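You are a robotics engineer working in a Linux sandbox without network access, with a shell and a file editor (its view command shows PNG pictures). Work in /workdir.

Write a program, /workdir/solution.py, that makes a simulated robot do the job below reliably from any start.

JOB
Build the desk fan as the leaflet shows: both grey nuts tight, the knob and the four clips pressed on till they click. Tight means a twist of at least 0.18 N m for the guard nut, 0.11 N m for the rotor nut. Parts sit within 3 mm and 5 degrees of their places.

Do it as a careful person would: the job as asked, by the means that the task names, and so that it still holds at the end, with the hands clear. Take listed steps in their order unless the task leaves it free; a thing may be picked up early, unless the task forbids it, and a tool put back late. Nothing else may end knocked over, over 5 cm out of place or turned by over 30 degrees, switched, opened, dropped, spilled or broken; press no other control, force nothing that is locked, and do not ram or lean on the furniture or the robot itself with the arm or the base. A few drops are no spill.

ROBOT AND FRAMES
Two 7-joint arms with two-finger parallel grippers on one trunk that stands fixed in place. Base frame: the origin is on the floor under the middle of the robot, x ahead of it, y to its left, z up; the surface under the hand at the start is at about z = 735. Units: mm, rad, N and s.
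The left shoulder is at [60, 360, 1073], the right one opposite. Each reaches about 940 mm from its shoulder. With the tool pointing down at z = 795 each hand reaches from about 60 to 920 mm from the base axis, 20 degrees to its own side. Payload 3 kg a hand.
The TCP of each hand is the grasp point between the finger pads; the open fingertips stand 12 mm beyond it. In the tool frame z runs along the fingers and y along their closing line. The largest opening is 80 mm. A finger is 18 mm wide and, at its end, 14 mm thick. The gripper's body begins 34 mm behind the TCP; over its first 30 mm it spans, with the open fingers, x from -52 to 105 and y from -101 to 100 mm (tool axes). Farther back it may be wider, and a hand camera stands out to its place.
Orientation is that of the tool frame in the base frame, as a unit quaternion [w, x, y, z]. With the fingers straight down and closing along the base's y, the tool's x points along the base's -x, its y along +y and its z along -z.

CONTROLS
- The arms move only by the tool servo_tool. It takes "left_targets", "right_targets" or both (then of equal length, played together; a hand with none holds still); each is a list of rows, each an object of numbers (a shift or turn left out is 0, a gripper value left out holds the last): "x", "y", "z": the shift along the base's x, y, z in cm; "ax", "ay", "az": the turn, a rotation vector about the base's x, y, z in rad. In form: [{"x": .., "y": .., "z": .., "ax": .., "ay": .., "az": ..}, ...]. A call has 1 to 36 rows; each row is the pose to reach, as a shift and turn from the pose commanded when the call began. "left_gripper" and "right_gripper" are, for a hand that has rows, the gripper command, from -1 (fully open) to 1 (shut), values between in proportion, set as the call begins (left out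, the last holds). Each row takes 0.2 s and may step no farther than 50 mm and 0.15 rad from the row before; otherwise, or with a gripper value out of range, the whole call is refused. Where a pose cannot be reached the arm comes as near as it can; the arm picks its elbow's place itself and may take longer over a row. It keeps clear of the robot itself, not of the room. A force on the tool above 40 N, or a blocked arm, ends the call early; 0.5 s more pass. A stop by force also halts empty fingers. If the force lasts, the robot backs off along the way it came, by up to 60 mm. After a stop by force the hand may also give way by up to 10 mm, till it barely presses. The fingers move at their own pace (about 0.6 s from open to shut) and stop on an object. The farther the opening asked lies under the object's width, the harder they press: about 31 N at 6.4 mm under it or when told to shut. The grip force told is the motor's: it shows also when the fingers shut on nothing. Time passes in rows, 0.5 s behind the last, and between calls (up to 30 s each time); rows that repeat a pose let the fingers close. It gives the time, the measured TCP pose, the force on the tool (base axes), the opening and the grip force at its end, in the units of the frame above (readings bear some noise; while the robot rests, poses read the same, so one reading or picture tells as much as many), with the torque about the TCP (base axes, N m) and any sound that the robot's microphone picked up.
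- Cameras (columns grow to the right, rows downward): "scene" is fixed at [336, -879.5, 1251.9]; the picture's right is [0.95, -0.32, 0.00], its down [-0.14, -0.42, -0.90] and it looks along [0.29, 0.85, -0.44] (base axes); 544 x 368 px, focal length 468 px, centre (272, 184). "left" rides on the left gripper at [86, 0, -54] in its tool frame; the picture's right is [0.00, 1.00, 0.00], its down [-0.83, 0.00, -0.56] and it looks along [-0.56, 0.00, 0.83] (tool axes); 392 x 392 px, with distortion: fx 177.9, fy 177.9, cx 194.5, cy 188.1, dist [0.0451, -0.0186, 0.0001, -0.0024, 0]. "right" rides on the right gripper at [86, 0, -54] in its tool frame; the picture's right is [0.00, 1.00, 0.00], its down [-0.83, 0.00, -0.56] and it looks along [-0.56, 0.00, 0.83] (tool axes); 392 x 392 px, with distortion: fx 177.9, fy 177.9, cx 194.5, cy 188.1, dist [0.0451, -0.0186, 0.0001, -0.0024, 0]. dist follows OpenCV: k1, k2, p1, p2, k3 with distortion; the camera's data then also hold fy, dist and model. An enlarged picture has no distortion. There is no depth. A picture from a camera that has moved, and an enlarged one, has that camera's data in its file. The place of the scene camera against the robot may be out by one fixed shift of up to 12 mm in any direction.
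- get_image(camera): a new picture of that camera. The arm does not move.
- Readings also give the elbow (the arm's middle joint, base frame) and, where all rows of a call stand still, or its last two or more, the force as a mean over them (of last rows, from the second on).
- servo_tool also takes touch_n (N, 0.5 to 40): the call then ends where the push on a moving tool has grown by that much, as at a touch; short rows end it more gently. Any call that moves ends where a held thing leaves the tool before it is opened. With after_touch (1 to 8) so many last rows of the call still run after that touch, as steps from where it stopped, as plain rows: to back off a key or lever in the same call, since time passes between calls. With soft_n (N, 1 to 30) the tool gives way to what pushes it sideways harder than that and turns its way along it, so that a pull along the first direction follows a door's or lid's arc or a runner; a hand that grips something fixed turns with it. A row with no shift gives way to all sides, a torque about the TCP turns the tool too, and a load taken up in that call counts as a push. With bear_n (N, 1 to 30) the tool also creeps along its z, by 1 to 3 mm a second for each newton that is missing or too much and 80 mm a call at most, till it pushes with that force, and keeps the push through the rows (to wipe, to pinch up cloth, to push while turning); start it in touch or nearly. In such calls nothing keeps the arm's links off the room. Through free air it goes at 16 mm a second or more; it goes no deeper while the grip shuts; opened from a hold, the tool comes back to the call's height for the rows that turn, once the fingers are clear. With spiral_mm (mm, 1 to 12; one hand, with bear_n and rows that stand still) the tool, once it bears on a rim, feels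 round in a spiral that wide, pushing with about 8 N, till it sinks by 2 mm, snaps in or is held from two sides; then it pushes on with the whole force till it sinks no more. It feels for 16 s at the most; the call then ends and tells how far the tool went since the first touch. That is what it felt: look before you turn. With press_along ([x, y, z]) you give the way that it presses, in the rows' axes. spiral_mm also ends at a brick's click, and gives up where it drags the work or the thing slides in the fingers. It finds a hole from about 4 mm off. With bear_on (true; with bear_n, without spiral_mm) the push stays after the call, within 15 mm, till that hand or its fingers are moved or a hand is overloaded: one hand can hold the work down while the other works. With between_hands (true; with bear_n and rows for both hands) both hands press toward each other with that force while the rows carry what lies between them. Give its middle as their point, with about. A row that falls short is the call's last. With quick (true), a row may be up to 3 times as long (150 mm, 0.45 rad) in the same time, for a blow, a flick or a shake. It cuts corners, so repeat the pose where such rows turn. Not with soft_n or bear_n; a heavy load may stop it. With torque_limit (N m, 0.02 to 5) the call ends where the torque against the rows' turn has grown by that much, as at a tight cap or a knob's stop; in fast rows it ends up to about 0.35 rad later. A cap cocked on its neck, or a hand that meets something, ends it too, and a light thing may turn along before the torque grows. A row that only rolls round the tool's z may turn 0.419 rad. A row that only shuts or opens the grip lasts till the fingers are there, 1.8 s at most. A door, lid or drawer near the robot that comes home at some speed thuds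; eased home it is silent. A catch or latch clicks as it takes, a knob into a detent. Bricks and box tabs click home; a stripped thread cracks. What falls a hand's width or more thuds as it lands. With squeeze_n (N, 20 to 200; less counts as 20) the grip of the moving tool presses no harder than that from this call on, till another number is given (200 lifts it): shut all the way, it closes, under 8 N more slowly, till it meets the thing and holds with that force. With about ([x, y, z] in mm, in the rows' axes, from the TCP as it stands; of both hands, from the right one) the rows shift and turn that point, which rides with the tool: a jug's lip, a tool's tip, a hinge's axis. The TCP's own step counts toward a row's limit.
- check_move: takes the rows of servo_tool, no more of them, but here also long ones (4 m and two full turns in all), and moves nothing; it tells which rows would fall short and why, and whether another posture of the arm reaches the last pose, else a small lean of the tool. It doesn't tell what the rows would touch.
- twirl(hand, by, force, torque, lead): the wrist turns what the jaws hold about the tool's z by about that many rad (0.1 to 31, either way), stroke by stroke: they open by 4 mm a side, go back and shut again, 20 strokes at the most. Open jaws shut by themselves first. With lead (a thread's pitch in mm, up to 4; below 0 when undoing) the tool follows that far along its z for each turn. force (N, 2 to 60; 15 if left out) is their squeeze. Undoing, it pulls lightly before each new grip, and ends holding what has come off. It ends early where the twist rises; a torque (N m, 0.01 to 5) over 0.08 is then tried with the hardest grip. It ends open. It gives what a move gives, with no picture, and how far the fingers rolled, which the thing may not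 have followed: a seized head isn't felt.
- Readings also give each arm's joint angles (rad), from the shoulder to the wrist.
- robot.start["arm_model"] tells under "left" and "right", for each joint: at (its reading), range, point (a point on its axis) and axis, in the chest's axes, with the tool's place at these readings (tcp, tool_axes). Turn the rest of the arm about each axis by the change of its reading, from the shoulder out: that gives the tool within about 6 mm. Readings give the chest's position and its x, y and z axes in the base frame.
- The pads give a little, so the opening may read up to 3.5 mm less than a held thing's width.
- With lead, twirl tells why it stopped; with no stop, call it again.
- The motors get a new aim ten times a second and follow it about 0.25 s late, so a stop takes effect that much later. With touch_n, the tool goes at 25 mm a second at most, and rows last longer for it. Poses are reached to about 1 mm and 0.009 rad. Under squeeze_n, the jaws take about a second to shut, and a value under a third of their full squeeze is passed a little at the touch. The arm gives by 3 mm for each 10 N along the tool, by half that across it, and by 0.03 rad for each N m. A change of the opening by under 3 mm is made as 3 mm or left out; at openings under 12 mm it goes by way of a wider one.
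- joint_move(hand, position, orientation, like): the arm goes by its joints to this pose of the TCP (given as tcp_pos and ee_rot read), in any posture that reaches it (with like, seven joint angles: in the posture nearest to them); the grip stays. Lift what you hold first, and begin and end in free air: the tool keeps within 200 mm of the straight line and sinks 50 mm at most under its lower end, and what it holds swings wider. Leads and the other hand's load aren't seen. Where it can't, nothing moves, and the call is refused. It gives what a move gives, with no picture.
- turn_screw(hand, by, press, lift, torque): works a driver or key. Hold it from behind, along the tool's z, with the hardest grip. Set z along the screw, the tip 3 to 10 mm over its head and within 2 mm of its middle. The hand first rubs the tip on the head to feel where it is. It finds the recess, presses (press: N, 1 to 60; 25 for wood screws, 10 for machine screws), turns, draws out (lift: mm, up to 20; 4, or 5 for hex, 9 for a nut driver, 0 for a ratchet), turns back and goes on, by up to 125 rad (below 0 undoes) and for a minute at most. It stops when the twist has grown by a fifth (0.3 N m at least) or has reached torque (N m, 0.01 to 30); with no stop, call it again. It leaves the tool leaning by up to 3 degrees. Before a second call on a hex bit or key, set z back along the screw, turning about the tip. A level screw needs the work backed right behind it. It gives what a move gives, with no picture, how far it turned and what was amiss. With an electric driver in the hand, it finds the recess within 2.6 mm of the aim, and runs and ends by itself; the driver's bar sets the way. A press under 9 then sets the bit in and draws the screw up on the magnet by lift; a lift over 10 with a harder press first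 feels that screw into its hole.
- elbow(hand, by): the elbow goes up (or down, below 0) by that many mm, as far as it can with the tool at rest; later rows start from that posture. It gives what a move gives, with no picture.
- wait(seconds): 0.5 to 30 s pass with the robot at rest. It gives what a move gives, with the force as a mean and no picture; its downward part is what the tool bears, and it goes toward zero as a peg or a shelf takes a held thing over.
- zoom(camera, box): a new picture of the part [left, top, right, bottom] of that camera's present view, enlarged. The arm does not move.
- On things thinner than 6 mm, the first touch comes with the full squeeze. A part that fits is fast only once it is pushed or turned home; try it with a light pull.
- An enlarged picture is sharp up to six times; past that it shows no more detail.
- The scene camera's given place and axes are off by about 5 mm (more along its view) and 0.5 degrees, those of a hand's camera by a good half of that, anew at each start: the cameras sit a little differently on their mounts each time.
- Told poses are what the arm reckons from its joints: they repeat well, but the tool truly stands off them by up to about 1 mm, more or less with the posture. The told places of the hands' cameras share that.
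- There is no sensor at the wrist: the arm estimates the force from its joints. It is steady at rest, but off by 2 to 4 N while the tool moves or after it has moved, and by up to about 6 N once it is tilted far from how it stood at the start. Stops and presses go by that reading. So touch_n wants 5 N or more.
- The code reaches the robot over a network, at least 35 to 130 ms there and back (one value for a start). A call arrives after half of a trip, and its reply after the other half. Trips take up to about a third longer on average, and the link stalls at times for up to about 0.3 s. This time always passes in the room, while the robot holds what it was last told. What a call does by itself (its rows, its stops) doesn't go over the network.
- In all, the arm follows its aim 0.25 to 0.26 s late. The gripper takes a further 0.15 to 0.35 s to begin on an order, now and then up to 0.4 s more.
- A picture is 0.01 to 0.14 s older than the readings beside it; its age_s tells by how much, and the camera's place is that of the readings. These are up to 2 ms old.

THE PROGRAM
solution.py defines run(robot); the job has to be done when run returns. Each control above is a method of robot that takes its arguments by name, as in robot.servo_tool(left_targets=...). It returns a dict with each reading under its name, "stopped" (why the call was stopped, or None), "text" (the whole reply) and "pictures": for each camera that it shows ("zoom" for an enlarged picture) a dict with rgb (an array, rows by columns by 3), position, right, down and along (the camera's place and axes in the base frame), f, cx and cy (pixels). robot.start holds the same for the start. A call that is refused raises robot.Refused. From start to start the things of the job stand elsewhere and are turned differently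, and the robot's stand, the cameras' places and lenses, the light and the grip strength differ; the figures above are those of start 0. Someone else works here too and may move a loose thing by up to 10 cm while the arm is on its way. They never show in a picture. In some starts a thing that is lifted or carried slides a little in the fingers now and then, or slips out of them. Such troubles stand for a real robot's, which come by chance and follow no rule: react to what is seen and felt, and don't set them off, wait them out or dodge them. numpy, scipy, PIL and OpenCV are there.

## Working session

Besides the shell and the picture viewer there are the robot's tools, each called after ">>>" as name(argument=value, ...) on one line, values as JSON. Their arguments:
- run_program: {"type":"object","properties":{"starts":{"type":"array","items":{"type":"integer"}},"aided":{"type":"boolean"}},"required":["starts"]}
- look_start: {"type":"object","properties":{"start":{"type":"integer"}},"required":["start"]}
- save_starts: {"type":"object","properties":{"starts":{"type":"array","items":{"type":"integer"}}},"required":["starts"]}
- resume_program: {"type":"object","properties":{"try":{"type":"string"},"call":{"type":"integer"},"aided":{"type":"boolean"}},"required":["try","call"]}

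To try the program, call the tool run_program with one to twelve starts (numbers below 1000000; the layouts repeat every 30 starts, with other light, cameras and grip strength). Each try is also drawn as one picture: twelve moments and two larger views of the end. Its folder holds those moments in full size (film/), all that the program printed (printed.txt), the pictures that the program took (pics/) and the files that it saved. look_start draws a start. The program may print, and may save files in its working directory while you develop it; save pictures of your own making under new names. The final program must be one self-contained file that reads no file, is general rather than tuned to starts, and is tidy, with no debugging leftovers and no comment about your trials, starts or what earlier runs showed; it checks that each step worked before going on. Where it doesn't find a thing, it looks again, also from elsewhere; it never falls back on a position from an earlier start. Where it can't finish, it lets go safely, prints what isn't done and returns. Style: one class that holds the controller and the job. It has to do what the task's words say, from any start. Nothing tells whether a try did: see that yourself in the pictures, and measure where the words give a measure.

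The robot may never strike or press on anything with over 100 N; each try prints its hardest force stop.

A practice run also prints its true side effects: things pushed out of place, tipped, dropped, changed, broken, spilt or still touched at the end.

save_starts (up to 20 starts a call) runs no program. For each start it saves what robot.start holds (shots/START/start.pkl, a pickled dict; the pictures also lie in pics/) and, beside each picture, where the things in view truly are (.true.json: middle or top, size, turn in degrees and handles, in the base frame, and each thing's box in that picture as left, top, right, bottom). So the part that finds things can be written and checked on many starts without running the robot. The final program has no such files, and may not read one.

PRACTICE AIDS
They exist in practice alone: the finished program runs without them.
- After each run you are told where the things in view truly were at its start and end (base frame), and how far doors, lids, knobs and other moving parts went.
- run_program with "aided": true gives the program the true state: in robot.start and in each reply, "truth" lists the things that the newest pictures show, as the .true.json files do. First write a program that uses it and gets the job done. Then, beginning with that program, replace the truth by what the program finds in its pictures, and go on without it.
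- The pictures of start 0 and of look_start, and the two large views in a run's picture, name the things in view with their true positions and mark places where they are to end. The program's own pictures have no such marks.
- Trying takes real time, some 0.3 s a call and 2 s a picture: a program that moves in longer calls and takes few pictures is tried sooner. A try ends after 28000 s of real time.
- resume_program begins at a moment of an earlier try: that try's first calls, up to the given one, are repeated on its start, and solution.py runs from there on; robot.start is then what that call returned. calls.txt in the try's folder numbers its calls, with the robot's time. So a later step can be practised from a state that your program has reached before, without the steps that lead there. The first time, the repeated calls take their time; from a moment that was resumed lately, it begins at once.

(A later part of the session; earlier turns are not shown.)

```bash
cd /workdir && cat src/core.py src/models.py
```

```text
import collections
import functools
import itertools
import math
from types import SimpleNamespace

import cv2
import numpy as np
from scipy.spatial.transform import Rotation

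TABLE = 735.0
UP = np.array([0.0, 0.0, 1.0])
DOWN = np.diag([-1.0, 1.0, -1.0])
MOUNT_AT = np.array([86.0, 0.0, -54.0])
MOUNT_AXES = Rotation.from_euler("zy", [90.0, -34.22], degrees=True).as_matrix()

# Kinds of edge: weights on the change of log colour from the inside outwards.
ANY, LIGHT, DARK, ORANGE, ON_MAT = range(5)
EDGE_WEIGHTS = np.array([[0, 0, 0], [-.5, -.1, -.4], [.33, .33, .33], [-.7, .3, .4], [-1.5, 2, -.5]])


def turn(vector):
    return Rotation.from_rotvec(vector).as_matrix()


def turn_of(matrix):
    return Rotation.from_matrix(matrix).as_rotvec()


def spin(angle):
    return turn([0.0, 0.0, angle])


def heading(angle):
    return np.array([math.cos(angle), math.sin(angle), 0.0])


def wrapped(angle):
    return (angle + math.pi) % (2 * math.pi) - math.pi


def pose(at, axes=None):
    return SimpleNamespace(at=np.array(at, float), axes=np.eye(3) if axes is None else axes)


def place(frame, points):
    """Points of a frame, in that frame's parent."""
    return frame.at + np.asarray(points, float) @ frame.axes.T


def within(frame, points):
    """Points of a frame's parent, in that frame."""
    return (np.asarray(points, float) - frame.at) @ frame.axes


def chain(outer, inner):
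    return pose(place(outer, inner.at), outer.axes @ inner.axes)


def inverse(frame):
    return pose(-frame.at @ frame.axes, frame.axes.T)


def yaw_of(frame):
    return math.atan2(frame.axes[1, 0], frame.axes[0, 0])


def tilt_of(frame):
    return math.acos(np.clip(frame.axes[2, 2], -1, 1))


def make_view(picture, camera):
    """A picture with its camera's pose, and its smoothed log colours."""
    smooth = cv2.GaussianBlur(picture["rgb"].astype(np.float32), (0, 0), 0.9)
    return SimpleNamespace(at=camera.at, axes=camera.axes, f=picture["f"], rgb=picture["rgb"],
                           centre=np.array([picture["cx"], picture["cy"]]) - 0.5,
                           log=np.log(smooth + 12.0))


def project(view, points):
    local = within(view, points)
    return view.centre + view.f * local[..., :2] / np.maximum(local[..., 2:], 1.0)


def sample(image, pixels):
    grid = pixels.reshape(pixels.shape[0], -1, 2).astype(np.float32)
    values = cv2.remap(image, grid, None, cv2.INTER_LINEAR, borderMode=cv2.BORDER_REPLICATE)
    return values.reshape(pixels.shape[:-1] + image.shape[2:])


def in_sight(view, pixels, margin=3):
    rows, columns = view.rgb.shape[:2]
    return np.all((pixels > margin) & (pixels < np.array([columns, rows]) - 1 - margin), -1)


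# An edge is an array of rows: point (3), tangent (3), kind.  Seen from the camera,
# the thing lies to the left of the tangent.
def line(start, end, kind, count=12):
    start, end = np.array(start, float), np.array(end, float)
    points = start + np.linspace(0, 1, count)[:, None] * (end - start)
    tangent = (end - start) / np.linalg.norm(end - start)
    return np.column_stack([points, np.tile(tangent, (count, 1)), np.full(count, kind)])


def ring(radius, z, kind, count=48, centre=(0.0, 0.0), hole=False):
    a = np.linspace(0, 2 * math.pi, count, endpoint=False)
    way = -1.0 if hole else 1.0
    return np.column_stack([centre[0] + radius * np.cos(a), centre[1] + radius * np.sin(a),
                            np.full(count, z), -way * np.sin(a), way * np.cos(a),
                            np.zeros(count), np.full(count, kind)])


def solid(profile, centre=(0.0, 0.0)):
    """Surface points of a round body, from its (radius, z) profile."""
    return np.vstack([ring(radius, z, ANY, 72, centre)[:, :3] for radius, z in profile])


def silhouette(view, frame, points, kind, count=64):
    """The outline of the convex body that these points of the frame span."""
    pixels = project(view, place(frame, points))
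    order = cv2.convexHull(pixels.astype(np.float32), clockwise=True, returnPoints=False)[:, 0]
    order = np.append(order, order[0])
    run = np.append(0, np.cumsum(np.linalg.norm(np.diff(pixels[order], axis=0), axis=1)))
    stops = (np.arange(count) + 0.5) * run[-1] / count

    def along(where):
        return np.column_stack([np.interp(where % run[-1], run, points[order, k]) for k in range(3)])

    tangents = along(stops + run[-1] / 300) - along(stops - run[-1] / 300)
    tangents /= np.linalg.norm(tangents, axis=1, keepdims=True) + 1e-9
    return np.column_stack([along(stops), tangents, np.full(count, kind)])


def edge_pixels(view, frame, edge):
    """Where an edge's points show, and its outward normals there."""
    pixels = project(view, place(frame, edge[:, :3]))
    step = project(view, place(frame, edge[:, :3] + 0.05 * edge[:, 3:6])) - pixels
    step /= np.linalg.norm(step, axis=1, keepdims=True) + 1e-9
    return pixels, np.column_stack([-step[:, 1], step[:, 0]])


def edge_strength(view, pixels, normals, kinds, reach):
    """The strength of each point's kind of edge, pixel by pixel along its normal."""
    across = np.arange(-reach - 2, reach + 3)[None, :, None, None] * normals[:, None, None]
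    sideways = np.arange(-2, 3)[None, None, :, None] * (normals[:, ::-1] * [1, -1])[:, None, None]
    colours = sample(view.log, pixels[:, None, None] + across + sideways).mean(2)
    change = colours[:, 2:] - colours[:, :-2]
    signed = np.einsum("nsc,nc->ns", change, EDGE_WEIGHTS[kinds])
    return np.where((kinds == ANY)[:, None], np.linalg.norm(change, axis=2) / 1.7, signed)


def find_edges(view, pixels, normals, kinds, reach):
    """How far along its normal each point's edge lies, and whether there is one."""
    strength = edge_strength(view, pixels, normals, kinds, reach)
    middle, before, after = strength[:, 1:-1], strength[:, :-2], strength[:, 2:]
    offsets = np.arange(-reach, reach + 1)
    peaks = np.where((middle >= before) & (middle > after), np.minimum(middle, 0.25 + 0.2 * middle), 0)
    best = np.argmax(peaks * (1 - 0.5 * (offsets / reach) ** 2), axis=1)
    rows = np.arange(len(best))
    a, b, c = before[rows, best], middle[rows, best], after[rows, best]
    found = peaks[rows, best] > 0.025
    return offsets[best] + np.where(found, 0.5 * (a - c) / np.minimum(a - 2 * b + c, -1e-6), 0), found


def nudged(frame, step):
    return pose(frame.at + step[:3], turn(step[3:]) @ frame.axes)


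def fit_pose(views, outline, guess, freedom, reaches=(4.0, 2.5, 1.5, 1.0, 0.7, 0.7)):
    """Lay a model's edges on those of the pictures.

    outline(view, frame) gives the edges that the view should show, freedom how far the
    three shifts and three turns may stray from the guess, and reaches how far (mm) each
    round searches.  The result also holds its support: the share of the edges found.
    """
    freedom = np.array(freedom, float) + 1e-5
    total = np.zeros(6)
    frame, support = guess, 0.0
    for reach_mm in reaches:
        slopes, misses, scales, hits = [], [], [], []
        for view in views:
            edge = outline(view, frame)
            pixels, normals = edge_pixels(view, frame, edge)
            seen = in_sight(view, pixels)
            if seen.sum() < 4:
                continue
            edge, pixels, normals = edge[seen], pixels[seen], normals[seen]
            per_mm = view.f / np.median(within(view, place(frame, edge[:, :3]))[:, 2])
            reach = max(3, int(round(reach_mm * per_mm)))
            miss, found = find_edges(view, pixels, normals, edge[:, 6].astype(int), reach)
            moved = [project(view, place(nudged(frame, 1e-3 * unit), edge[:, :3])) for unit in np.eye(6)]
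            slopes.append(np.column_stack([np.sum((m - pixels) * normals, 1) * 1e3 for m in moved])[found])
            misses.append(miss[found])
            scales.append(np.tile([max(1.0, reach / 4), max(1.5, 0.4 * per_mm)], (found.sum(), 1)))
            hits.append(len(found))
        if not hits or sum(map(len, misses)) < 8:
            support = 0.0
            break
        slope, miss, scale = np.vstack(slopes), np.concatenate(misses), np.vstack(scales)
        step = np.zeros(6)
        for widen in (4.0, 2.0, 1.4, 1.0, 1.0, 1.0):
            weight = 0.15 / (1 + ((miss - slope @ step) / (widen * scale[:, 0])) ** 2) ** 2
            step = np.linalg.solve(slope.T @ (slope * weight[:, None]) + np.diag(freedom ** -2),
                                   slope.T @ (weight * miss) - total * freedom ** -2)
        total += step
        frame = nudged(guess, total)
        support = np.sum(np.abs(miss - slope @ step) < scale[:, 1]) / sum(hits)
    return SimpleNamespace(at=frame.at, axes=frame.axes, support=float(support))


def shift_scores(view, frame, edge, shifts, slack):
    """How well an edge lies on the picture under each of these shifts, give or take slack mm."""
    points = place(frame, edge[:, :3])
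    normals = edge_pixels(view, frame, edge)[1]
    gap = max(1.5, slack * view.f / np.median(within(view, points)[:, 2]))
    smooth = cv2.GaussianBlur(view.log, (0, 0), gap / 2)
    pixels = project(view, points[None] + shifts[:, None])
    change = sample(smooth, pixels + gap * normals) - sample(smooth, pixels - gap * normals)
    kinds = edge[:, 6].astype(int)
    strength = np.where(kinds == ANY, np.linalg.norm(change, axis=2) / 1.7,
                        np.einsum("snc,nc->sn", change, EDGE_WEIGHTS[kinds]))
    return np.mean(np.tanh(strength / 0.3) * in_sight(view, pixels), axis=1)


def lattice(extents, step):
    """Shifts that fill a box of these half sizes."""
    ranges = [step * np.arange(-int(extent / step), int(extent / step) + 1) for extent in extents]
    return np.stack(np.meshgrid(*ranges, indexing="ij"), -1).reshape(-1, 3)


def search_pose(views, outline, guess, shifts, slack, yaws=(0.0,)):
    """The guess, moved by the shift and the yaw under which its edges fit best."""
    frames = [pose(guess.at, spin(yaw) @ guess.axes) for yaw in yaws]
    scores = np.array([sum(shift_scores(view, frame, outline(view, frame), shifts, slack) for view in views)
                       for frame in frames])
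    turn_index, shift_index = np.unravel_index(np.argmax(scores), scores.shape)
    return pose(guess.at + shifts[shift_index], frames[turn_index].axes)
# Outlines of a finger, as the hand's camera sees it with the jaws shut.
FINGER_EDGES = np.array([
    [[7.52, 8.3, 10.79, 7.43, 2.5, 10.7], [8.91, 9.4, -4.53, 8.82, 9.45, 7.85],
     [-6.75, 8.04, -5.85, 7.46, 8.03, -5.87], [-8.55, 2.0, -5.42, -8.64, 7.0, -5.5],
     [9.25, 14.15, -4.55, 8.75, 14.35, 7.47], [9.82, 22.34, -17.13, 8.99, 16.11, -6.56]],
    [[7.42, -2.5, 10.64, 7.49, -8.3, 10.75], [8.74, -9.4, 7.85, 8.78, -9.43, -4.54],
     [7.46, -7.96, -5.85, -6.75, -7.93, -5.85], [-8.66, -7.0, -5.5, -8.57, -2.0, -5.41],
     [8.43, -14.44, 7.45, 8.65, -14.44, -4.58], [8.82, -16.17, -6.51, 9.84, -22.24, -17.19]]])

# Round bodies: their radius up to the shoulder, that of their top face, and that of the bore, which may go through.
Round = collections.namedtuple("Round", "radius face bottom shoulder top bore through")
ROUND = {
    "knob": Round(13.9, 13.5, 0.0, 14.0, 15.9, 3.2, False),
    "guard nut": Round(24.5, 24.3, 0.0, 9.5, 11.0, 14.3, True),
    "spacer": Round(8.9, 8.6, 0.0, 7.5, 9.0, 4.6, True),
    "rotor": Round(20.0, 18.8, 0.0, 21.0, 22.0, 4.6, True),
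    "rotor nut": Round(14.0, 12.9, 0.0, 12.0, 16.0, 4.2, False),
    "dome": Round(23.0, 21.0, 35.0, 45.4, 47.0, 0.0, False),
    "clip": Round(8.0, 7.4, 0.0, 17.5, 18.0, 3.0, False),
}
# The rings (radius, z) that show round the fan's axis from above, once this part is on.
CROWNS = {
    "bowl": [(4, 180), (13.4, 141), (35, 129)],
    "guard nut": [(4, 180), (14.3, 140), (24.5, 140)],
    "spacer": [(4, 180), (8.8, 150), (14.3, 140), (24.5, 140)],
    "rotor": [(4.3, 176), (19.4, 172)],
    "rotor nut": [(13.4, 188), (19.4, 172)],
}
PIN = np.array([78.0, 0.0, 31.0])
PEGS = np.array([99.0 * heading(math.pi / 4 + k * math.pi / 2) for k in range(4)])


def finger_edge(side, width):
    shift = np.array([0.0, side * width / 2, 0.0])
    kinds = (DARK, DARK, DARK, DARK, ANY, ANY)
    return np.vstack([line(ends[:3] + shift, ends[3:] + shift, kind, 14)
                      for ends, kind in zip(FINGER_EDGES[(1 - side) // 2], kinds)])


def turned(edge, angle):
    axes = spin(angle)
    return np.column_stack([edge[:, :3] @ axes.T, edge[:, 3:6] @ axes.T, edge[:, 6]])


def square(half, z, kind, hole=False):
    way = -1.0 if hole else 1.0
    side = line([half, way * (2 - half), z], [half, way * (half - 2), z], kind, 10)
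    return np.vstack([turned(side, k * math.pi / 2) for k in range(4)])


def post(view, frame, profile, centre, kind, count=32):
    """The outline of a round post, without its foot."""
    edge = silhouette(view, frame, solid(profile, centre), kind, count)
    return edge[edge[:, 2] > profile[0][1] + 0.1]


def round_outline(name, kind=ANY):
    radius, face, bottom, shoulder, top, bore, through = ROUND[name]
    profile = [(radius, bottom), (radius, shoulder), (face, top)]
    rings = [ring(face, top, ANY, 32)] + [ring(bore, top, ANY, 32)] * through

    def outline(view, frame):
        if name in ("rotor", "dome"):
            return np.vstack([post(view, frame, profile, (0, 0), kind, 64)] + rings)
        return np.vstack([silhouette(view, frame, solid(profile), kind)] + rings)
    return outline


def base_points():
    corners = [(65, 20), (-15, 20), (-15, -20), (65, -20)]
    return np.array([np.array([x, y, z]) + (40 - inset) * heading(a + k * math.pi / 2)
                     for inset, z in ((0, 2), (0, 14), (1.2, 16.8), (4, 18))
                     for k, (x, y) in enumerate(corners) for a in np.linspace(0, math.pi / 2, 5)])


def base_outline(view, frame):
    return silhouette(view, frame, base_points(), ON_MAT, 120)


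def pin_outline(view, frame):
    return np.vstack([post(view, frame, [(3, 20), (3, 27.5), (2.2, 31)], PIN[:2], ANY),
                      ring(2.2, 31, ANY, 16, PIN[:2])])


def shaft_outline(view, frame):
    return np.vstack([post(view, frame, [(4, 174), (4, 180.3), (3, 182)], (0, 0), ANY),
                      ring(3, 182, ANY, 24)])


def head_outline(view, frame):
    head = post(view, frame, [(33, 112), (33, 122), (32.1, 124.1), (30, 125)], (0, 0), LIGHT, 64)
    return np.vstack([shaft_outline(view, frame), head, square(16, 128, ANY), ring(13.4, 141, ANY)])


def crown_outline(name):
    rings = np.vstack([ring(radius, z, ANY) for radius, z in CROWNS[name]])
    return lambda view, frame: rings


def stand_outline(view, frame):
    return np.vstack([base_outline(view, frame), head_outline(view, frame)])


def plate_outline(view, frame):
    return np.vstack([ring(35, 4, LIGHT), square(16.6, 4, ANY, hole=True)])


def peg_outline(view, frame):
    """A peg from straight above; the frame lies where its clip will sit."""
    return silhouette(view, frame, solid([(2.6, 0), (2.6, 8), (1.8, 11)]), LIGHT, 32)


def peg_in_eyelet_outline(view, frame):
    return np.vstack([peg_outline(view, frame), ring(4.5, -1, LIGHT, 32, hole=True), ring(8.65, -1, ANY, 32)])


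def tab_outline(view, frame):
    block = np.array([[x, y, z] for x in (80, 107) for y in (-8, 8) for z in (30, 34)], float)
    edges = [silhouette(view, frame, block @ spin(math.pi / 4 + k * math.pi / 2).T, LIGHT, 32) for k in range(4)]
    edge = np.vstack(edges)
    return edge[np.hypot(edge[:, 0], edge[:, 1]) > 89]


def rim_outline(view, frame):
    return np.vstack([silhouette(view, frame, solid([(86, 24), (86, 34)]), LIGHT, 96), tab_outline(view, frame)])


def bowl_outline(view, frame):
    return np.vstack([rim_outline(view, frame), plate_outline(view, frame)])


def eyelet_outline(view, frame):
    edges = []
    for centre in PEGS[:, :2]:
        outer = silhouette(view, frame, solid([(8.65, 0), (8.65, 4)], centre), LIGHT, 28)
        edges += [outer[np.hypot(outer[:, 0], outer[:, 1]) > 97], ring(3.8, 4, ANY, 14, centre, hole=True)]
    return np.vstack(edges)


def dome_outline(view, frame):
    return np.vstack([round_outline("dome", ORANGE)(view, frame), eyelet_outline(view, frame)])


def outline_of(name):
    return {"stand": stand_outline, "bowl": bowl_outline, "dome": dome_outline}.get(name) or round_outline(name)


def sights_of(name):
    """What to look at to measure a thing: points of it, and how wide a view of each."""
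    if name == "stand":
        return [((25, 0, 10), 110), ((0, 0, 135), 40), ((0, 0, 178), 14)]
    if name == "bowl":
        return [((0, 0, 20), 120), ((0, 0, 0), 45)]
    if name == "dome":
        return [((0, 0, 40), 38)] + [(peg + 2 * UP, 24) for peg in PEGS]
    return [((0, 0, ROUND[name].top / 2), ROUND[name].radius + 16)]
```

```bash
cd /workdir && cat src/survey.py src/plan.py
```

```text
# The table is mapped on a grid of cells; CELLS holds their x and y.
CELL = 2.5
CELLS = np.stack(np.meshgrid(np.arange(150, 1150, CELL), np.arange(-700, 700, CELL), indexing="ij"), -1)
SOLID, ORANGE_TINT, BRASS_TINT, GREY_TINT, BARE = range(5)
HUE_WEIGHTS = np.array([[-.7, 1, -.3], [1, 0, -1], [1, -1, 0], [.33, .33, .33]], np.float32)


def ramp(values, low, high):
    return np.clip((values - low) / (high - low), 0, 1)


def mat_hue(views):
    """The usual greenness, warmth, redness and brightness of the mat in these views."""
    hues = np.vstack([view.log[::4, ::4].reshape(-1, 3) for view in views]) @ HUE_WEIGHTS.T
    return np.median(hues[hues[:, 0] > 0.55 * np.percentile(hues[:, 0], 85)], axis=0)


def tints(view, mat):
    """For each pixel: how far it is not mat, orange, brass and dark grey."""
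    green, warm, _, bright = np.moveaxis(view.log @ HUE_WEIGHTS.T - mat.astype(np.float32), -1, 0)
    neutral, yellow = ramp(-green, 0.04, 0.11), ramp(warm, 0.3, 0.55)
    redness = -green / np.maximum(warm, 0.3)
    brass, orange = yellow * ramp(-redness, -0.2, -0.12), yellow * ramp(-np.abs(redness - 0.3), -0.18, -0.1)
    grey = neutral * ramp(-np.abs(warm), -0.4, -0.25) * ramp(-bright, -0.65, -0.4)
    solid_share = np.maximum(neutral, ramp(np.abs(warm), 0.3, 0.55))
    return np.dstack([cv2.dilate(solid_share, np.ones((3, 3))), orange, brass, grey])


def overhead(views, z):
    """Maps of what all views agree stands at this height over the table."""
    points = np.dstack([CELLS, np.full(CELLS.shape[:2], TABLE + z)])
    bare, colours = np.zeros(CELLS.shape[:2], np.float32), np.zeros((*CELLS.shape[:2], 4), np.float32)
    for view in views:
        pixels = project(view, points)
        tint, seen = sample(view.tints, pixels), in_sight(view, pixels, 1)
        bare = np.maximum(bare, (1 - tint[..., SOLID]) * seen)
        colours = np.maximum(colours, tint * seen[..., None])
    return np.dstack([colours * (1 - bare[..., None]), bare])


def far_edge(views):
    """For each column of cells: the x from which a leaflet or the wall rises."""
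    points = np.dstack([CELLS, np.full(CELLS.shape[:2], TABLE)])
    balance = np.zeros(CELLS.shape[:2], np.float32)
    for view in views:
        pixels = project(view, points)
        balance += (sample(view.tints, pixels)[..., SOLID] - 0.55) * in_sight(view, pixels, 1)
    covered = cv2.morphologyEx((balance >= 0).astype(np.uint8), cv2.MORPH_CLOSE, np.ones((5, 5)))
    covered = cv2.morphologyEx(covered, cv2.MORPH_OPEN, np.ones((41, 41)))
    edge = CELLS[-1, 0, 0] - CELL * np.cumprod(covered[::-1], axis=0).sum(0)
    return cv2.erode(np.where(edge > 700, edge, 1100.0), np.ones((13, 1)))[:, 0]


def mat_cells(level):
    """The cells of the mat that nothing covers."""
    bare = cv2.morphologyEx((level[..., BARE] > 0.5).astype(np.uint8), cv2.MORPH_CLOSE, np.ones((2, 2)))
    labels = cv2.connectedComponents(bare)[1]
    return labels == 1 + np.argmax(np.bincount(labels.ravel(), minlength=2)[1:])


def band(inner, outer, centre=(0.0, 0.0)):
    """Points that fill a flat ring."""
    points = lattice((outer, outer, 0), 1.0)[:, :2]
    return points[(np.hypot(*points.T) >= inner) & (np.hypot(*points.T) <= outer)] + centre


def blade_band(middle, half_angle):
    """Points that fill three sectors of the rotor's disc."""
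    points = band(25, 64)
    return points[np.abs(wrapped(3 * (np.arctan2(points[:, 1], points[:, 0]) - middle))) < 3 * half_angle]


def base_band(inner, outer):
    """Points that lie this far outside the foot of the stand."""
    points = lattice((140, 140, 0), 2.0)[:, :2]
    beyond = np.hypot(*np.maximum(np.abs(points - (25, 0)) - (40, 20), 0).T) - 40
    return points[(beyond >= inner) & (beyond <= outer)]


TABS = np.vstack([band(0, 7, peg[:2]) for peg in PEGS])
# What a thing looks like from above: terms of tint, height and points.
PATTERNS = {
    "stand": [(SOLID, 10, base_band(-12, -4)), (BARE, 10, base_band(6, 13)), (SOLID, 115, band(15, 28))],
    "fan": [(SOLID, 155, band(82, 86)), (BARE, 155, band(92, 97)), (SOLID, 115, band(15, 28)), (SOLID, 155, TABS)],
    "bowl": [(SOLID, 30, band(82, 86)), (BARE, 30, band(92, 97)), (SOLID, 6, band(25, 33)), (BARE, 6, band(0, 12)),
             (SOLID, 30, TABS)],
    "dome": [(SOLID, 6, band(82, 86)), (BARE, 6, band(92, 97)), (ORANGE_TINT, 44, band(0, 19)), (SOLID, 6, TABS)],
    "rotor": [(ORANGE_TINT, 10, band(0, 19)), (ORANGE_TINT, 10, blade_band(0, 0.48)), (BARE, 10, blade_band(math.pi / 3, 0.4))],
    "knob": [(ORANGE_TINT, 16, band(0, 11)), (BARE, 16, band(18, 22))],
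    "guard nut": [(GREY_TINT, 10, band(16, 23)), (BARE, 10, band(7, 11)), (BARE, 10, band(29, 33))],
    "spacer": [(BRASS_TINT, 6, band(0, 8)), (BARE, 6, band(13, 17))],
    "rotor nut": [(GREY_TINT, 16, band(8, 12)), (GREY_TINT, 16, band(0, 8)), (BARE, 16, band(18, 22))],
    "clip": [(GREY_TINT, 16, band(0, 6)), (BARE, 16, band(11, 14)), (BARE, 10, band(14, 22))],
}
SYMMETRY = {"stand": 2 * math.pi, "fan": math.pi / 2, "bowl": math.pi / 2, "dome": math.pi / 2, "rotor": 2 * math.pi / 3}


def match(levels, name):
    """For each cell: how well the thing's pattern fits there, and at which yaw."""
    best, best_yaw = np.zeros(CELLS.shape[:2], np.float32), np.zeros(CELLS.shape[:2])
    for yaw in np.arange(0, SYMMETRY.get(name, 0.1), 0.1):
        score = 1.0
        for tint, z, points in PATTERNS[name]:
            points = points @ spin(yaw)[:2, :2].T / CELL
            half = int(np.abs(points).max()) + 1.5
            kernel = np.histogram2d(*points.T, bins=int(2 * half), range=[[-half, half]] * 2)[0] / len(points)
            share = cv2.filter2D(levels(z)[..., tint], -1, kernel, borderType=cv2.BORDER_CONSTANT)
            score = score * share ** (2 if tint == BARE and half < 15 else 1)
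        best_yaw[score > best] = yaw
        best = np.maximum(best, score)
    return best, best_yaw


def cell_distances(point):
    return np.linalg.norm(CELLS - point[:2], axis=2)


def best_cell(scores):
    return np.unravel_index(np.argmax(scores), scores.shape)
# grip: the TCP's height over the part's bottom; width: what the jaws then read; leans: the leans of the
# tool with which it can go on the fan; entry, rest, seat: the height of its bottom where it meets its
# post, where it comes to rest when lowered, and where it ends; fit: how far it must sink to be on the post.
Part = collections.namedtuple("Part", "grip width leans entry rest seat fit")
PARTS = {
    "stand": Part(160, 7, (0,), 0, 0, 0, 0),
    "knob": Part(16, 27, (.28,), 31, 21.3, 20, 5),
    "bowl": Part(38, 2, (0,), 128, 125, 125, 1),
    "guard nut": Part(18, 48, (0, -.15), 141, 135.9, 129, 2.5),
    "spacer": Part(14, 17, (0, -.15, .15, -.3), 182, 141, 141, 7),
    "rotor": Part(27, 39, (0, -.15, .15), 182, 150, 150, 7),
    "rotor nut": Part(15, 27, (0, -.15, .15, -.3, .3), 182, 178.9, 172, 1.2),
    "dome": Part(50, 45, (0,), 175, 159, 159, 12),
    "clip": Part(17, 15, (0, -.15, .15, -.3, .3), 175, 165.5, 164, 2.5),
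}
GUARDS = ("bowl", "dome")
ANY_LEAN = (0, -.15, .15, -.3, .3, -.45, -.6)
YAWS = np.linspace(0, 2 * math.pi, 32, endpoint=False)

# The room that things take, as upright discs: x, y, top, radius.
BULK = {name: [(0, 0, body.top, body.radius)] for name, body in ROUND.items()}
BULK["stand"] = [(5, 0, 18, 64), (45, 0, 18, 64), (78, 0, 31, 4), (0, 0, 128, 34), (0, 42, 112, 18), (0, -42, 112, 18),
                 (0, 0, 141, 14), (0, 0, 182, 4)]
BULK["bowl"] = ([(0, 0, 9, 62)] + [(*74 * heading(a)[:2], 34, 14) for a in np.arange(24) * math.pi / 12]
                + [(*peg[:2], top, radius) for peg in PEGS for top, radius in ((34, 10), (50, 3))])
BULK["dome"] += [(0, 0, 18, 87), (0, 0, 30, 70), (0, 0, 38, 50)] + [(*peg[:2], 4, 9) for peg in PEGS]
BULK["rotor"] += [(0, 0, 14, 68)]

# The hand behind its fingers, as balls: x, y, z, radius.
HAND_BALLS = np.array([(x, y, -44, 10) for x in (-22, 0, 22) for y in np.linspace(-91, 91, 11)]
                      + [(-42, y, -57, 10) for y in np.linspace(-40, 40, 5)]
                      + [(x, y, z, 10) for x, z in ((50, -60), (75, -44), (95, -44)) for y in (-14, 0, 14)]
                      + [(0, 0, z, 58) for z in (-110, -160, -210)], float)
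LAST_JOINT_MIDDLE, LAST_JOINT_SWING = -0.785, 2.45
SHORTEST_STRETCH, LONGEST_STRETCH = 200.0, 703.0
LEAFLET_SLOPE = 1.75


def thing(name, frame):
    return SimpleNamespace(name=name, at=frame.at, axes=frame.axes)


def radius_of(name):
    return max(math.hypot(x, y) + radius for x, y, _, radius in BULK[name])


def top_of(name):
    return max(disc[2] for disc in BULK[name])


def elbow_room(name):
    """How far from the fan's shaft a loose part has to lie."""
    return radius_of(name) + (80 if name in GUARDS else radius_of("bowl"))


def opening_for(name):
    return PARTS[name].width + (22 if name in GUARDS else 18)


def discs_of(item):
    bulk = np.array(BULK[item.name], float)
    return np.column_stack([place(item, bulk[:, :3]), bulk[:, 3]])


def finger_balls(opening):
    return np.array([(x, side * (opening / 2 + y), z, 3) for x in (-6, 6) for side in (-1, 1)
                     for y, z in ((3, 9), (11, 7), (11, -5), (19, -17))], float)


def grip_pose(name, yaw, lean):
    """The tool's pose in a part's frame, when it grips that part."""
    axes = spin(yaw) @ turn([0, -lean, 0]) @ DOWN
    height = max(PARTS[name].grip, 12 * math.cos(lean) + 9 * abs(math.sin(lean)) + 1.5)
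    pads = (height - 12 + top_of(name)) / 2
    return pose(pads * UP - axes[:, 2] * (height - pads) / math.cos(lean), axes)


def grips_of(name, leans):
    if name == "bowl":
        flats = [k * math.pi / 2 + way * math.pi / 16 for k in range(4) for way in (-1, 1)]
        return [pose(82.2 * heading(flat) + PARTS[name].grip * UP, spin(flat + way * math.pi / 2) @ DOWN)
                for flat in flats for way in (-1, 1)]
    yaws = {"stand": (math.pi / 2, -math.pi / 2), "dome": YAWS[4::8]}.get(name, YAWS)
    return [grip_pose(name, yaw, lean) for lean in leans for yaw in yaws]


# A stance is a tool pose as six numbers: position, lean (a level rotation vector) and yaw.
def stance_pose(stances):
    zeros = np.zeros_like(stances[..., :1])
    lean, yaw = np.concatenate([stances[..., 3:5], zeros], -1), np.concatenate([zeros, zeros, stances[..., 5:]], -1)
    return pose(stances[..., :3], turn(lean) @ turn(yaw) @ DOWN)


def stance_of(hand, tool, last_joint=LAST_JOINT_MIDDLE):
    """The stance of a tool pose, with the yaw that puts the arm's last joint nearest to this angle."""
    down = tool.axes[:, 2]
    lean = np.cross(-UP, down)
    lean *= math.atan2(np.linalg.norm(lean), -down[2]) / (np.linalg.norm(lean) + 1e-12)
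    yaw = yaw_of(pose(tool.at, turn(-lean) @ tool.axes @ DOWN))
    out = tool.at - 207 * down - hand.shoulder
    near = math.atan2(out[1], out[0]) + hand.side * last_joint
    return np.array([*tool.at, *lean[:2], near + wrapped(yaw - near)])


def upright(at, yaw):
    return np.array([*at, 0.0, 0.0, yaw])


def raised(stance, by):
    return stance + [0, 0, by, 0, 0, 0]


def overlooking(point, yaw, height, short=0.0):
    """The stance that puts the camera this high over a point, or so much short of it."""
    return upright(point + (height + MOUNT_AT[2]) * UP + (MOUNT_AT[0] - short) * heading(yaw), yaw)


def route(start, goals, pace):
    """Stances along straight lines through the goals, a step apart."""
    steps = []
    for goal in goals:
        change = goal - start
        count = max(1, math.ceil(max(np.linalg.norm(change[:3]) / pace, np.linalg.norm(change[3:]) / 0.14)))
        steps += [start + change * (k + 1) / count for k in range(count)]
        start = goal
    return steps


def arm_state(hand, stances):
    """For each stance: where the wrist is, and how far the last joint is from its middle."""
    tools = stance_pose(stances)
    down = tools.axes[..., 2]
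    flange = tools.at - 207 * down
    back = hand.shoulder - flange
    roll = hand.side * (stances[:, 5] - np.arctan2(-back[:, 1], -back[:, 0])) - LAST_JOINT_MIDDLE
    back -= down * np.sum(back * down, axis=1, keepdims=True)
    return flange + 88 * back / np.linalg.norm(back, axis=1, keepdims=True), roll


def carried(stances, balls):
    """Balls of the tool's frame, in the base frame for each stance."""
    tools = stance_pose(stances)
    centres = tools.at[:, None] + balls[:, :3] @ tools.axes.transpose(0, 2, 1)
    return np.concatenate([centres, np.broadcast_to(balls[:, 3:], (*centres.shape[:2], 1))], -1)


def least_gap(balls, discs, edge, flat=False):
    """For each set of balls (or flat discs): its least distance from the discs and from the leaflet."""
    spread, radius = (balls[..., 3], 0.0) if flat else (0.0 * balls[..., 3], balls[..., 3])
    aside = np.linalg.norm(balls[..., None, :2] - discs[:, :2], axis=-1) - discs[:, 3] - spread[..., None]
    above = balls[..., None, 2] - discs[:, 2]
    gap = np.hypot(np.maximum(aside, 0), np.maximum(above, 0)) + np.minimum(np.maximum(aside, above), 0)
    ahead = np.interp(balls[..., 1], CELLS[0, :, 1], edge) - balls[..., 0] - spread
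    leaflet = (ahead * LEAFLET_SLOPE + balls[..., 2] - TABLE) / math.hypot(1, LEAFLET_SLOPE)
    return (np.minimum(gap.min(-1), leaflet) - radius).min(-1)
```

```bash
cd /workdir && sed -n 1,400p src/job.py
```

```text
TIGHT = {"guard nut": 0.18, "rotor nut": 0.11}
THREAD_PITCH = 1.25
TRUNK = np.array([0.0, 0.0, 2000.0, 150.0])
WORK_SPOT = np.array([420.0, 0.0])
SURVEYS = ([(400, 200), (580, 200), (760, 200)], [(360, 60), (520, 330), (660, 40), (780, 330)])
SEEK = [(0, 0), (1, 0), (-1, 0), (0, 1), (0, -1), (2, 0), (-2, 0), (1, 1), (-1, -1), (1, -1), (-1, 1), (3, 0), (-3, 0)]
TRIES = 8


class Trouble(Exception):
    """A step went wrong, and may be tried again."""


class FanBuilder:
    def __init__(self, robot):
        self.robot = robot
        self.now = dict(robot.start)
        self.offered, self.snaps, self.strokes = False, 0, 0
        self.hands = [self.new_hand("left", 1), self.new_hand("right", -1)]
        self.stand = None
        self.loose, self.fitted, self.impostors = [], [], []
        self.mat = np.ones(CELLS.shape[:2], bool)
        self.edge = np.full(CELLS.shape[1], 1100.0)
        self.setbacks = 0
        self.random = np.random.default_rng(0)

    def new_hand(self, name, side):
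        hand = SimpleNamespace(name=name, side=side, lens=self.robot.start["pictures"][name], holds=None, parked=True,
                               mount=pose(MOUNT_AT, MOUNT_AXES), shoulder=np.array([60.0, side * 360.0, 1073.0]))
        hand.told_mount = within(self.tool(hand), hand.lens["position"])
        return hand

    # Readings and motion

    def call(self, control, **arguments):
        try:
            reply = getattr(self.robot, control)(**arguments)
        except self.robot.Refused as refusal:
            raise Trouble(f"{control} was refused: {refusal}") from refusal
        self.now.update(reply)
        self.snaps += "heard: " in reply["text"] and "snap" in reply["text"]
        return reply

    def reading(self, hand, name):
        return np.array(self.now[f"{hand.name}_{name}"], float)

    def tool(self, hand):
        axes = Rotation.from_quat(np.roll(self.reading(hand, "ee_rot"), -1)).as_matrix()
        return pose(self.reading(hand, "tcp_pos"), axes)

    def here(self, hand):
        return stance_of(hand, self.tool(hand), self.reading(hand, "joint angles")[6])

    def servo(self, hand, steps, opening=None, **options):
        """Play steps (shift, turn) from where the hand is.  Tells whether a touch ended them."""
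        rows = [dict(zip(("x", "y", "z", "ax", "ay", "az"), map(float, (*shift / 10, *twist)))) for shift, twist in steps]
        options[f"{hand.name}_targets"] = rows
        if opening is not None:
            options[f"{hand.name}_gripper"] = float(np.clip(1 - opening / 40, -1, 1))
        reply = self.call("servo_tool", **options)
        stop = reply["stopped"] or ""
        if "left the tool" in stop:
            name, hand.holds = hand.holds.name if hand.holds else "part", None
            raise Trouble(f"the {name} slipped out of the fingers")
        if "out of reach" in reply["text"] or stop and "as much as was asked" not in stop:
            raise Trouble(stop or "a pose was out of reach")
        return bool(stop)

    def move(self, hand, *goals, pace=40.0, rest=1, **options):
        """Take a hand through these stances in straight lines.  Tells whether a touch stopped it."""
        stances = route(self.here(hand), goals, pace)
        stances += stances[-1:] * rest
        while stances:
            start, yaw = self.tool(hand), self.here(hand)[5]
            count = 1 + len(list(itertools.takewhile(lambda stance: abs(stance[5] - yaw) < 2.8, stances[1:36])))
            tools, stances = [stance_pose(stance) for stance in stances[:count]], stances[count:]
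            if self.servo(hand, [(tool.at - start.at, turn_of(tool.axes @ start.axes.T)) for tool in tools], **options):
                return True
        return False

    def stay(self, hand, rows, **options):
        self.servo(hand, [(np.zeros(3), np.zeros(3))] * rows, **options)

    def lift(self, hand, by, **options):
        self.move(hand, raised(self.here(hand), by), **options)

    def roll(self, hand, by, wait=0, sink=0.0, pace=0.4, **options):
        """Turn the upright hand about its axis, after a wait for the fingers."""
        count = max(1, math.ceil(abs(by) / pace))
        shares = [0.0] * wait + [(k + 1) / count for k in range(count)]
        self.servo(hand, [(-sink * share * UP, by * share * UP) for share in shares], **options)

    # Keeping clear of things

    def fan_discs(self):
        return [discs_of(thing(name, self.seat(name, peg))) for name, peg in self.fitted]

    def gaps(self, hand, stances, opening, ignore=None):
        """For each stance: how clear the fingers, the rest of the arm and what it holds are."""
        things = [item for item in [self.stand, *self.loose] if item and item is not ignore]
        discs = np.vstack([TRUNK, *map(discs_of, things), *self.fan_discs()])
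        wrists = arm_state(hand, stances)[0]
        arm = wrists[:, None] + np.array([0.0, 0.15, 0.3])[:, None] * (hand.shoulder - wrists)[:, None]
        arm = np.concatenate([arm, np.full((*arm.shape[:2], 1), 65.0)], -1)
        fingers = least_gap(carried(stances, finger_balls(opening)), discs, self.edge)
        body = np.minimum(least_gap(carried(stances, HAND_BALLS), discs, self.edge), least_gap(arm, discs[1:], self.edge) if things else 99)
        if not hand.holds:
            return fingers, body, np.full(len(stances), np.inf)
        bulk = np.array(BULK[hand.holds.name], float)
        bottoms = np.column_stack([place(hand.holds, bulk[:, :3] * [1, 1, 0]), bulk[:, 3]])
        return fingers, body, least_gap(carried(stances, bottoms), discs, self.edge, flat=True)

    def costs(self, hand, stances, opening, ignore=None):
        """How awkward each stance is; infinite where the hand can't stand."""
        stances = np.array(stances)
        wrists, roll = arm_state(hand, stances)
        stretch = np.linalg.norm(wrists - hand.shoulder, axis=1)
        fingers, body, _ = self.gaps(hand, stances, opening, ignore)
        cost = (0.4 * np.maximum(0, 9 - fingers) ** 2 + 0.12 * np.maximum(0, 24 - body) ** 2
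                + 0.15 * np.maximum(0, np.abs(stretch - 465) - 165) + 2 * np.maximum(0, np.abs(roll) - 1) ** 2
                + 40 * np.linalg.norm(stances[:, 3:5], axis=1) + 0.05 * np.maximum(0, -hand.side * stances[:, 1]))
        possible = ((stretch > SHORTEST_STRETCH) & (stretch < LONGEST_STRETCH) & (np.abs(roll) < LAST_JOINT_SWING)
                    & (fingers > 0) & (body > 2))
        return np.where(possible, cost + 4 * self.setbacks * self.random.random(len(cost)), np.inf)

    def way(self, hand, goal, opening):
        """The corners of the lowest clear way to a stance."""
        start, width = self.here(hand), max(opening or 0, float(self.reading(hand, "width")))
        for floor in np.arange(min(start[2], goal[2]), TABLE + 340, 15):
            first, last = raised(start, max(0, floor - start[2])), raised(goal, max(0, floor - goal[2]))
            if np.min(self.gaps(hand, np.array([first, *route(first, [last], 15)]), width)) > 14:
                return first, last, goal
        return raised(start, TABLE + 325 - start[2]), raised(goal, TABLE + 325 - goal[2]), goal

    def travel(self, hand, goal, opening=None, rest=1):
        """Go to a stance, with the other hand out of the way."""
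        for other in self.hands:
            if other is not hand and not other.parked:
                self.park(other)
        hand.parked = False
        self.move(hand, *self.way(hand, goal, opening), opening=opening, rest=rest)

    def park(self, hand):
        for other in self.hands:
            other.parked = True
        self.travel(hand, upright([420, hand.side * 430, TABLE + 305], 0.0), rest=0)
        hand.parked = True

    def first_possible(self, hand, stances, opening):
        possible = np.flatnonzero(np.isfinite(self.costs(hand, stances, opening)))
        if not len(possible):
            raise Trouble("no room for the hand")
        return stances[possible[0]]

    # Pictures

    def zoom(self, hand, box):
        picture = self.call("zoom", camera=hand.name, box=[round(float(v), 1) for v in box])["pictures"]["zoom"]
        told = np.array([picture["right"], picture["down"], picture["along"]], float).T
        axes = Rotation.from_matrix(told @ MOUNT_AXES.T).as_matrix()
        tool = pose(np.array(picture["position"]) - axes @ hand.told_mount, axes)
        view = make_view(picture, chain(tool, hand.mount))
        view.tool = tool
        return view

    def pixel(self, hand, point):
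        """Where a point shows in the hand's whole picture, and the pixels to a millimetre there."""
        lens, local = hand.lens, within(chain(self.tool(hand), hand.mount), point)
        depth = max(local[2], 1.0)
        flat = local[:2] / depth
        spread = min(flat @ flat, 2.5)
        bend = 1 + spread * (lens["dist"][0] + spread * lens["dist"][1])
        return np.array([lens["cx"], lens["cy"]]) + lens["f"] * flat * bend, lens["f"] * math.sqrt(1 + spread) / depth

    def look(self, hand, point, radius):
        """An enlarged view of the ball of this radius round a point."""
        size = hand.lens["rgb"].shape[0]
        pixel, scale = self.pixel(hand, point)
        half = np.clip(radius * scale, 16, size / 2 - 1)
        pixel = np.clip(pixel, half, size - half)
        return self.zoom(hand, [*(pixel - half), *(pixel + half)])

    def look_at(self, hand, name, frame):
        """Views of those marks of a thing that the camera can see."""
        marks = [(place(frame, point), radius) for point, radius in sights_of(name)]
        size = hand.lens["rgb"].shape[0]
        seen = [mark for mark in marks[1:] if np.all(np.abs(self.pixel(hand, mark[0])[0] / size - [0.5, 0.4]) < [0.5, 0.4])]
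        return [self.look(hand, point, radius) for point, radius in marks[:1] + seen]

    def finger_views(self, hand, opening):
        self.stay(hand, 5, opening=opening)
        width, views = float(self.reading(hand, "width")), []
        for side in (1, -1):
            view = self.look(hand, place(self.tool(hand), [2, side * (width / 2 + 7), -1]), 22)
            view.at, view.axes, view.edge = MOUNT_AT, MOUNT_AXES, finger_edge(side, width)
            views.append(view)
        return views

    def calibrate(self, hand):
        """Find how the hand's camera sits on its mount, from where it sees the fingers."""
        views = self.finger_views(hand, 40) + self.finger_views(hand, 80)
        shifts = lattice((8, 8, 14), 1.0) @ MOUNT_AXES.T
        guess = search_pose(views[2:], lambda view, _: view.edge[:56:2], pose([0, 0, 0]), shifts, 0.8)
        seen = fit_pose(views, lambda view, _: view.edge, guess, [3, 3, 3, .004, .004, .004], (1.5, 1, .7, .5, .5))
        hand.mount = chain(inverse(seen), pose(MOUNT_AT, MOUNT_AXES))
        return seen.support > 0.8

    # Finding things

    def survey_views(self, stations):
        views = []
        for hand in self.hands:
            own = []
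            for x, y in stations:
                self.travel(hand, upright([x, hand.side * y, TABLE + 325], 0.0), opening=80)
                own += [self.zoom(hand, [left, 0, left + 215, 215]) for left in (0, 177)]
            mat = mat_hue(own)
            for view in own:
                view.tints = tints(view, mat)
            views += own
        return views

    def missing(self, name):
        fitted = sum(1 for done, _ in self.fitted if done == name)
        return (4 if name == "clip" else 1) - fitted

    def survey(self):
        """Map the table: the fan, the loose parts, the free mat and the leaflet."""
        views = []
        for stations in SURVEYS:
            views += self.survey_views(stations)
            levels = functools.lru_cache(None)(functools.partial(overhead, views))
            self.mat, self.edge = mat_cells(levels(6)), far_edge(views)
            self.spot_stand(levels)
            if self.spot_parts(levels) and self.stand:
                return

    def spot_stand(self, levels):
        name = "stand" if self.missing("bowl") else "fan"
        scores, yaws = match(levels, name)
        cell = best_cell(scores)
        if scores[cell] < 0.4:
            return
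        at, yaw = np.array([*CELLS[cell], TABLE]), yaws[cell]
        if self.stand:
            change = wrapped((yaw - yaw_of(self.stand)) * 2 * math.pi / SYMMETRY[name]) * SYMMETRY[name] / (2 * math.pi)
            if np.linalg.norm(at - self.stand.at) < 6 and abs(change) < 0.1:
                return
            yaw = yaw_of(self.stand) + change
        self.stand = thing("stand", pose(at, spin(yaw)))

    def spot_parts(self, levels):
        """Find the parts that are still to be fitted, the large ones first.  Tells whether all were found."""
        self.loose, complete = [], True
        taken = np.zeros(CELLS.shape[:2], bool)
        for name in ("bowl", "dome", "rotor", "guard nut", "knob", "spacer", "rotor nut", "clip"):
            if not self.missing(name):
                continue
            scores, yaws = match(levels, name)
            for impostor in self.impostors:
                scores[cell_distances(impostor.at) < 10] *= 0.5 if impostor.name == name else 1.0
            for _ in range(self.missing(name)):
                cell = best_cell(np.where(taken, 0, scores))
                complete &= scores[cell] > (0.45 if radius_of(name) > 50 else 0.65)
                if scores[cell] > (0.15 if radius_of(name) > 50 else 0.3):
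                    self.loose.append(thing(name, pose([*CELLS[cell], TABLE], spin(yaws[cell]))))
                    for x, y, _, radius in discs_of(self.loose[-1]):
                        taken |= cell_distances(np.array([x, y])) < radius + 5
        return complete

    def room(self):
        """For each cell: how far it is from the edge of the mat and from all that isn't of the fan."""
        mat = self.mat.copy()
        for item in filter(None, [self.stand, *self.loose]):
            mat |= cell_distances(item.at) < radius_of(item.name) + 12
        return CELL * cv2.distanceTransform(mat.astype(np.uint8), cv2.DIST_L2, 5)

    def free_spot(self, name, near, others=()):
        """A free place on the mat near a point, with room to work between it and the fan or the parts."""
        cost = cell_distances(near) + 20 * np.maximum(0, radius_of(name) + (10 if name in GUARDS else 30) - self.room())
        for item in [self.stand, *self.loose, *others]:
            apart, distances = radius_of(name) + radius_of(item.name), cell_distances(item.at)
            cost += 20 * np.maximum(0, apart + 10 - distances) + 3 * np.maximum(0, apart + 70 - distances) * (apart < 150)
        return np.array([*CELLS[best_cell(-cost)], TABLE])

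    def work_spot(self):
        """A place for the stand that both hands reach well, with as few parts near it as may be."""
        away = cell_distances(WORK_SPOT)
        cost = away + 4 * np.maximum(0, away - 80) + 20 * np.maximum(0, radius_of("stand") + 8 - self.room())
        for item in self.loose:
            short = elbow_room(item.name) - cell_distances(item.at)
            cost += 1000 * (short > 0) if item.name in GUARDS else 300 * (short > 0) + 3 * np.clip(short + 60, 0, 60)
        return np.array([*CELLS[best_cell(-cost)], TABLE])

    def seat(self, name, peg=0):
        """The pose of a part when it is fitted."""
        offset = {"knob": PIN * [1, 1, 0], "clip": PEGS[peg]}.get(name, np.zeros(3))
        return chain(self.stand, pose(offset + PARTS[name].seat * UP))

    def measure(self, views, name, guess, search=9.0):
        """The pose of a thing that stands on the mat about where guessed."""
        outline = outline_of(name)
        turns = name in ("stand", *GUARDS)
        if search:
            yaws = np.linspace(-.12, .12, 7) if turns else (0.0,)
            guess = search_pose(views, outline, guess, lattice((search, search, 0), 1.0), 1.0, yaws)
        reaches = (3, 2, 1.2, .8, .6) if name in GUARDS else (2, 1.2, .8, .5, .5)
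        seen = fit_pose(views, outline, guess, [3, 3, 0.7 if turns else 1.5, 0, 0, .05 * turns], reaches)
        seen.at[2] = TABLE
        return seen

    def measure_fan(self, hand, yaw):
        """Take the stand's place anew, from straight above its shaft."""
        self.travel(hand, overlooking(self.stand.at, yaw, 300), rest=2)
        crowns = [name for name, _ in self.fitted if name in CROWNS]
        if not crowns and not hand.holds:
            seen = self.measure(self.look_at(hand, "stand", self.stand), "stand", self.stand)
            if seen.support < 0.4:
                raise Trouble("the stand isn't where it was")
            self.stand = thing("stand", seen)
        views = [self.look(hand, self.stand.at + z * UP, radius) for z, radius in ((180, 20), (135, 45))]
        outline = crown_outline(crowns[-1]) if crowns else head_outline
        seen = search_pose(views, outline, self.stand, lattice((12, 12, 0), 0.8), 0.8)
        seen = fit_pose(views, outline, seen, [2, 2, 0, 0, 0, 0 if crowns else .02], (1.5, 1, .7, .5))
        if self.missing("rotor nut") and seen.support > 0.35:
            seen = fit_pose(views[:1], shaft_outline, seen, [1, 1, 0, 0, 0, 0], (1.5, 1, .7, .5, .5))
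        if seen.support < 0.6:
            raise Trouble("the stand isn't where it was")
        self.stand = thing("stand", seen)

    def measure_pegs(self, hand):
        """Take the stand's yaw anew, from the tabs of the bowl on it."""
        self.measure_fan(hand, 0.0)
        self.travel(hand, overlooking(self.stand.at, 0.0, 385, short=45), rest=2)
        bowl = self.seat("bowl")
        wide = self.look(hand, bowl.at + 34 * UP, 125)
        bowl = search_pose([wide], tab_outline, bowl, lattice((1, 1, 0), 1.0), 1.5, np.arange(-1.2, .37, .02))
        views = [wide] + [self.look(hand, place(bowl, peg + 36 * UP), 24) for peg in PEGS]
        seen = fit_pose(views, rim_outline, bowl, [1, 1, 1, 0, 0, .05], (3, 2, 1.2, .8, .6))
        if seen.support < 0.4:
            raise Trouble("the bowl's pegs can't be made out")
        self.stand.axes = seen.axes

    def measure_post(self, hand, name, peg, yaw):
        """The seat of the held part, from a fresh look at the post that it goes on."""
        seat = self.seat(name, peg)
        if name == "clip":
            self.travel(hand, overlooking(seat.at, yaw, 140), rest=2)
            views = [self.look(hand, seat.at, 18)]
            seen = search_pose(views, peg_in_eyelet_outline, seat, lattice((8, 8, 0), 0.5), 0.5)
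            seen = fit_pose(views, peg_in_eyelet_outline, seen, [2, 2, 0, 0, 0, 0], (1, .7, .5))
            if seen.support < 0.5:
                raise Trouble("the peg isn't where it was")
            return fit_pose(views, peg_outline, seen, [.5, .5, 0, 0, 0, 0], (.6, .4, .4))
        if name == "knob":
            self.travel(hand, self.carrying(hand, pose(seat.at + 38 * UP, spin(yaw) @ self.held_axes(hand))), rest=2)
            views = [self.look(hand, place(self.stand, PIN), 16)]
            seen = search_pose(views, pin_outline, self.stand, lattice((3, 3, 0), 0.5), 0.6)
            seen = fit_pose(views, pin_outline, seen, [2, 2, 0, 0, 0, 0], (1.2, .8, .5, .5))
            if seen.support < 0.45:
                raise Trouble("the pin isn't where it was")
            return pose(seat.at + seen.at - self.stand.at, seat.axes)
        if name != "dome":
            self.measure_fan(hand, yaw)
        return self.seat(name, peg)

    # Taking, carrying and putting down

    def held_axes(self, hand):
        """The axes of the held part when it is upright and the tool has no yaw."""
        return spin(-stance_of(hand, inverse(hand.holds))[5])

    def carrying(self, hand, frame):
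        """The stance that puts the held part at this pose."""
        return stance_of(hand, chain(frame, inverse(hand.holds)))

    def viewpoints(self, item, stance):
        """Stances from which to measure a thing before it is gripped, the best first."""
        yaw, afar = stance[5], [overlooking(item.at, 0.0, 300, short) for short in (0, 90, 180)]
        if item.name == "stand" or item.name in GUARDS:
            return [overlooking(item.at, yaw, height) for height in ((300,) if item.name == "stand" else (250, 330))] + afar
        return [overlooking(item.at, yaw, height, 25) for height in (130, 190)] + [raised(stance, by) for by in (100, 60)] + afar

    def plan_grip(self, item, leans):
        """The cost, hand and grip that suit a thing best."""
        grips, opening, plans = grips_of(item.name, leans), opening_for(item.name), []
        for hand in self.hands:
            stances = [stance_of(hand, chain(item, grip)) for grip in grips]
            views = self.costs(hand, [self.viewpoints(item, stance)[0] for stance in stances], opening)
            costs = self.costs(hand, stances, opening, item) + np.minimum(0.3 * views, 15) + 3 * hand.parked
            plans.append((costs.min(), hand, grips[np.argmin(costs)]))
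        return min(plans, key=lambda plan: plan[0])

    def find(self, hand, item, grip):
        """Measure a loose thing from above and from close by, and end over it."""
        name, opening = item.name, opening_for(item.name)
        stance = stance_of(hand, chain(item, grip))
        self.travel(hand, self.first_possible(hand, self.viewpoints(item, stance), opening), opening, rest=2)
        views = self.look_at(hand, name, item)
        seen = self.measure(views, name, item)
```

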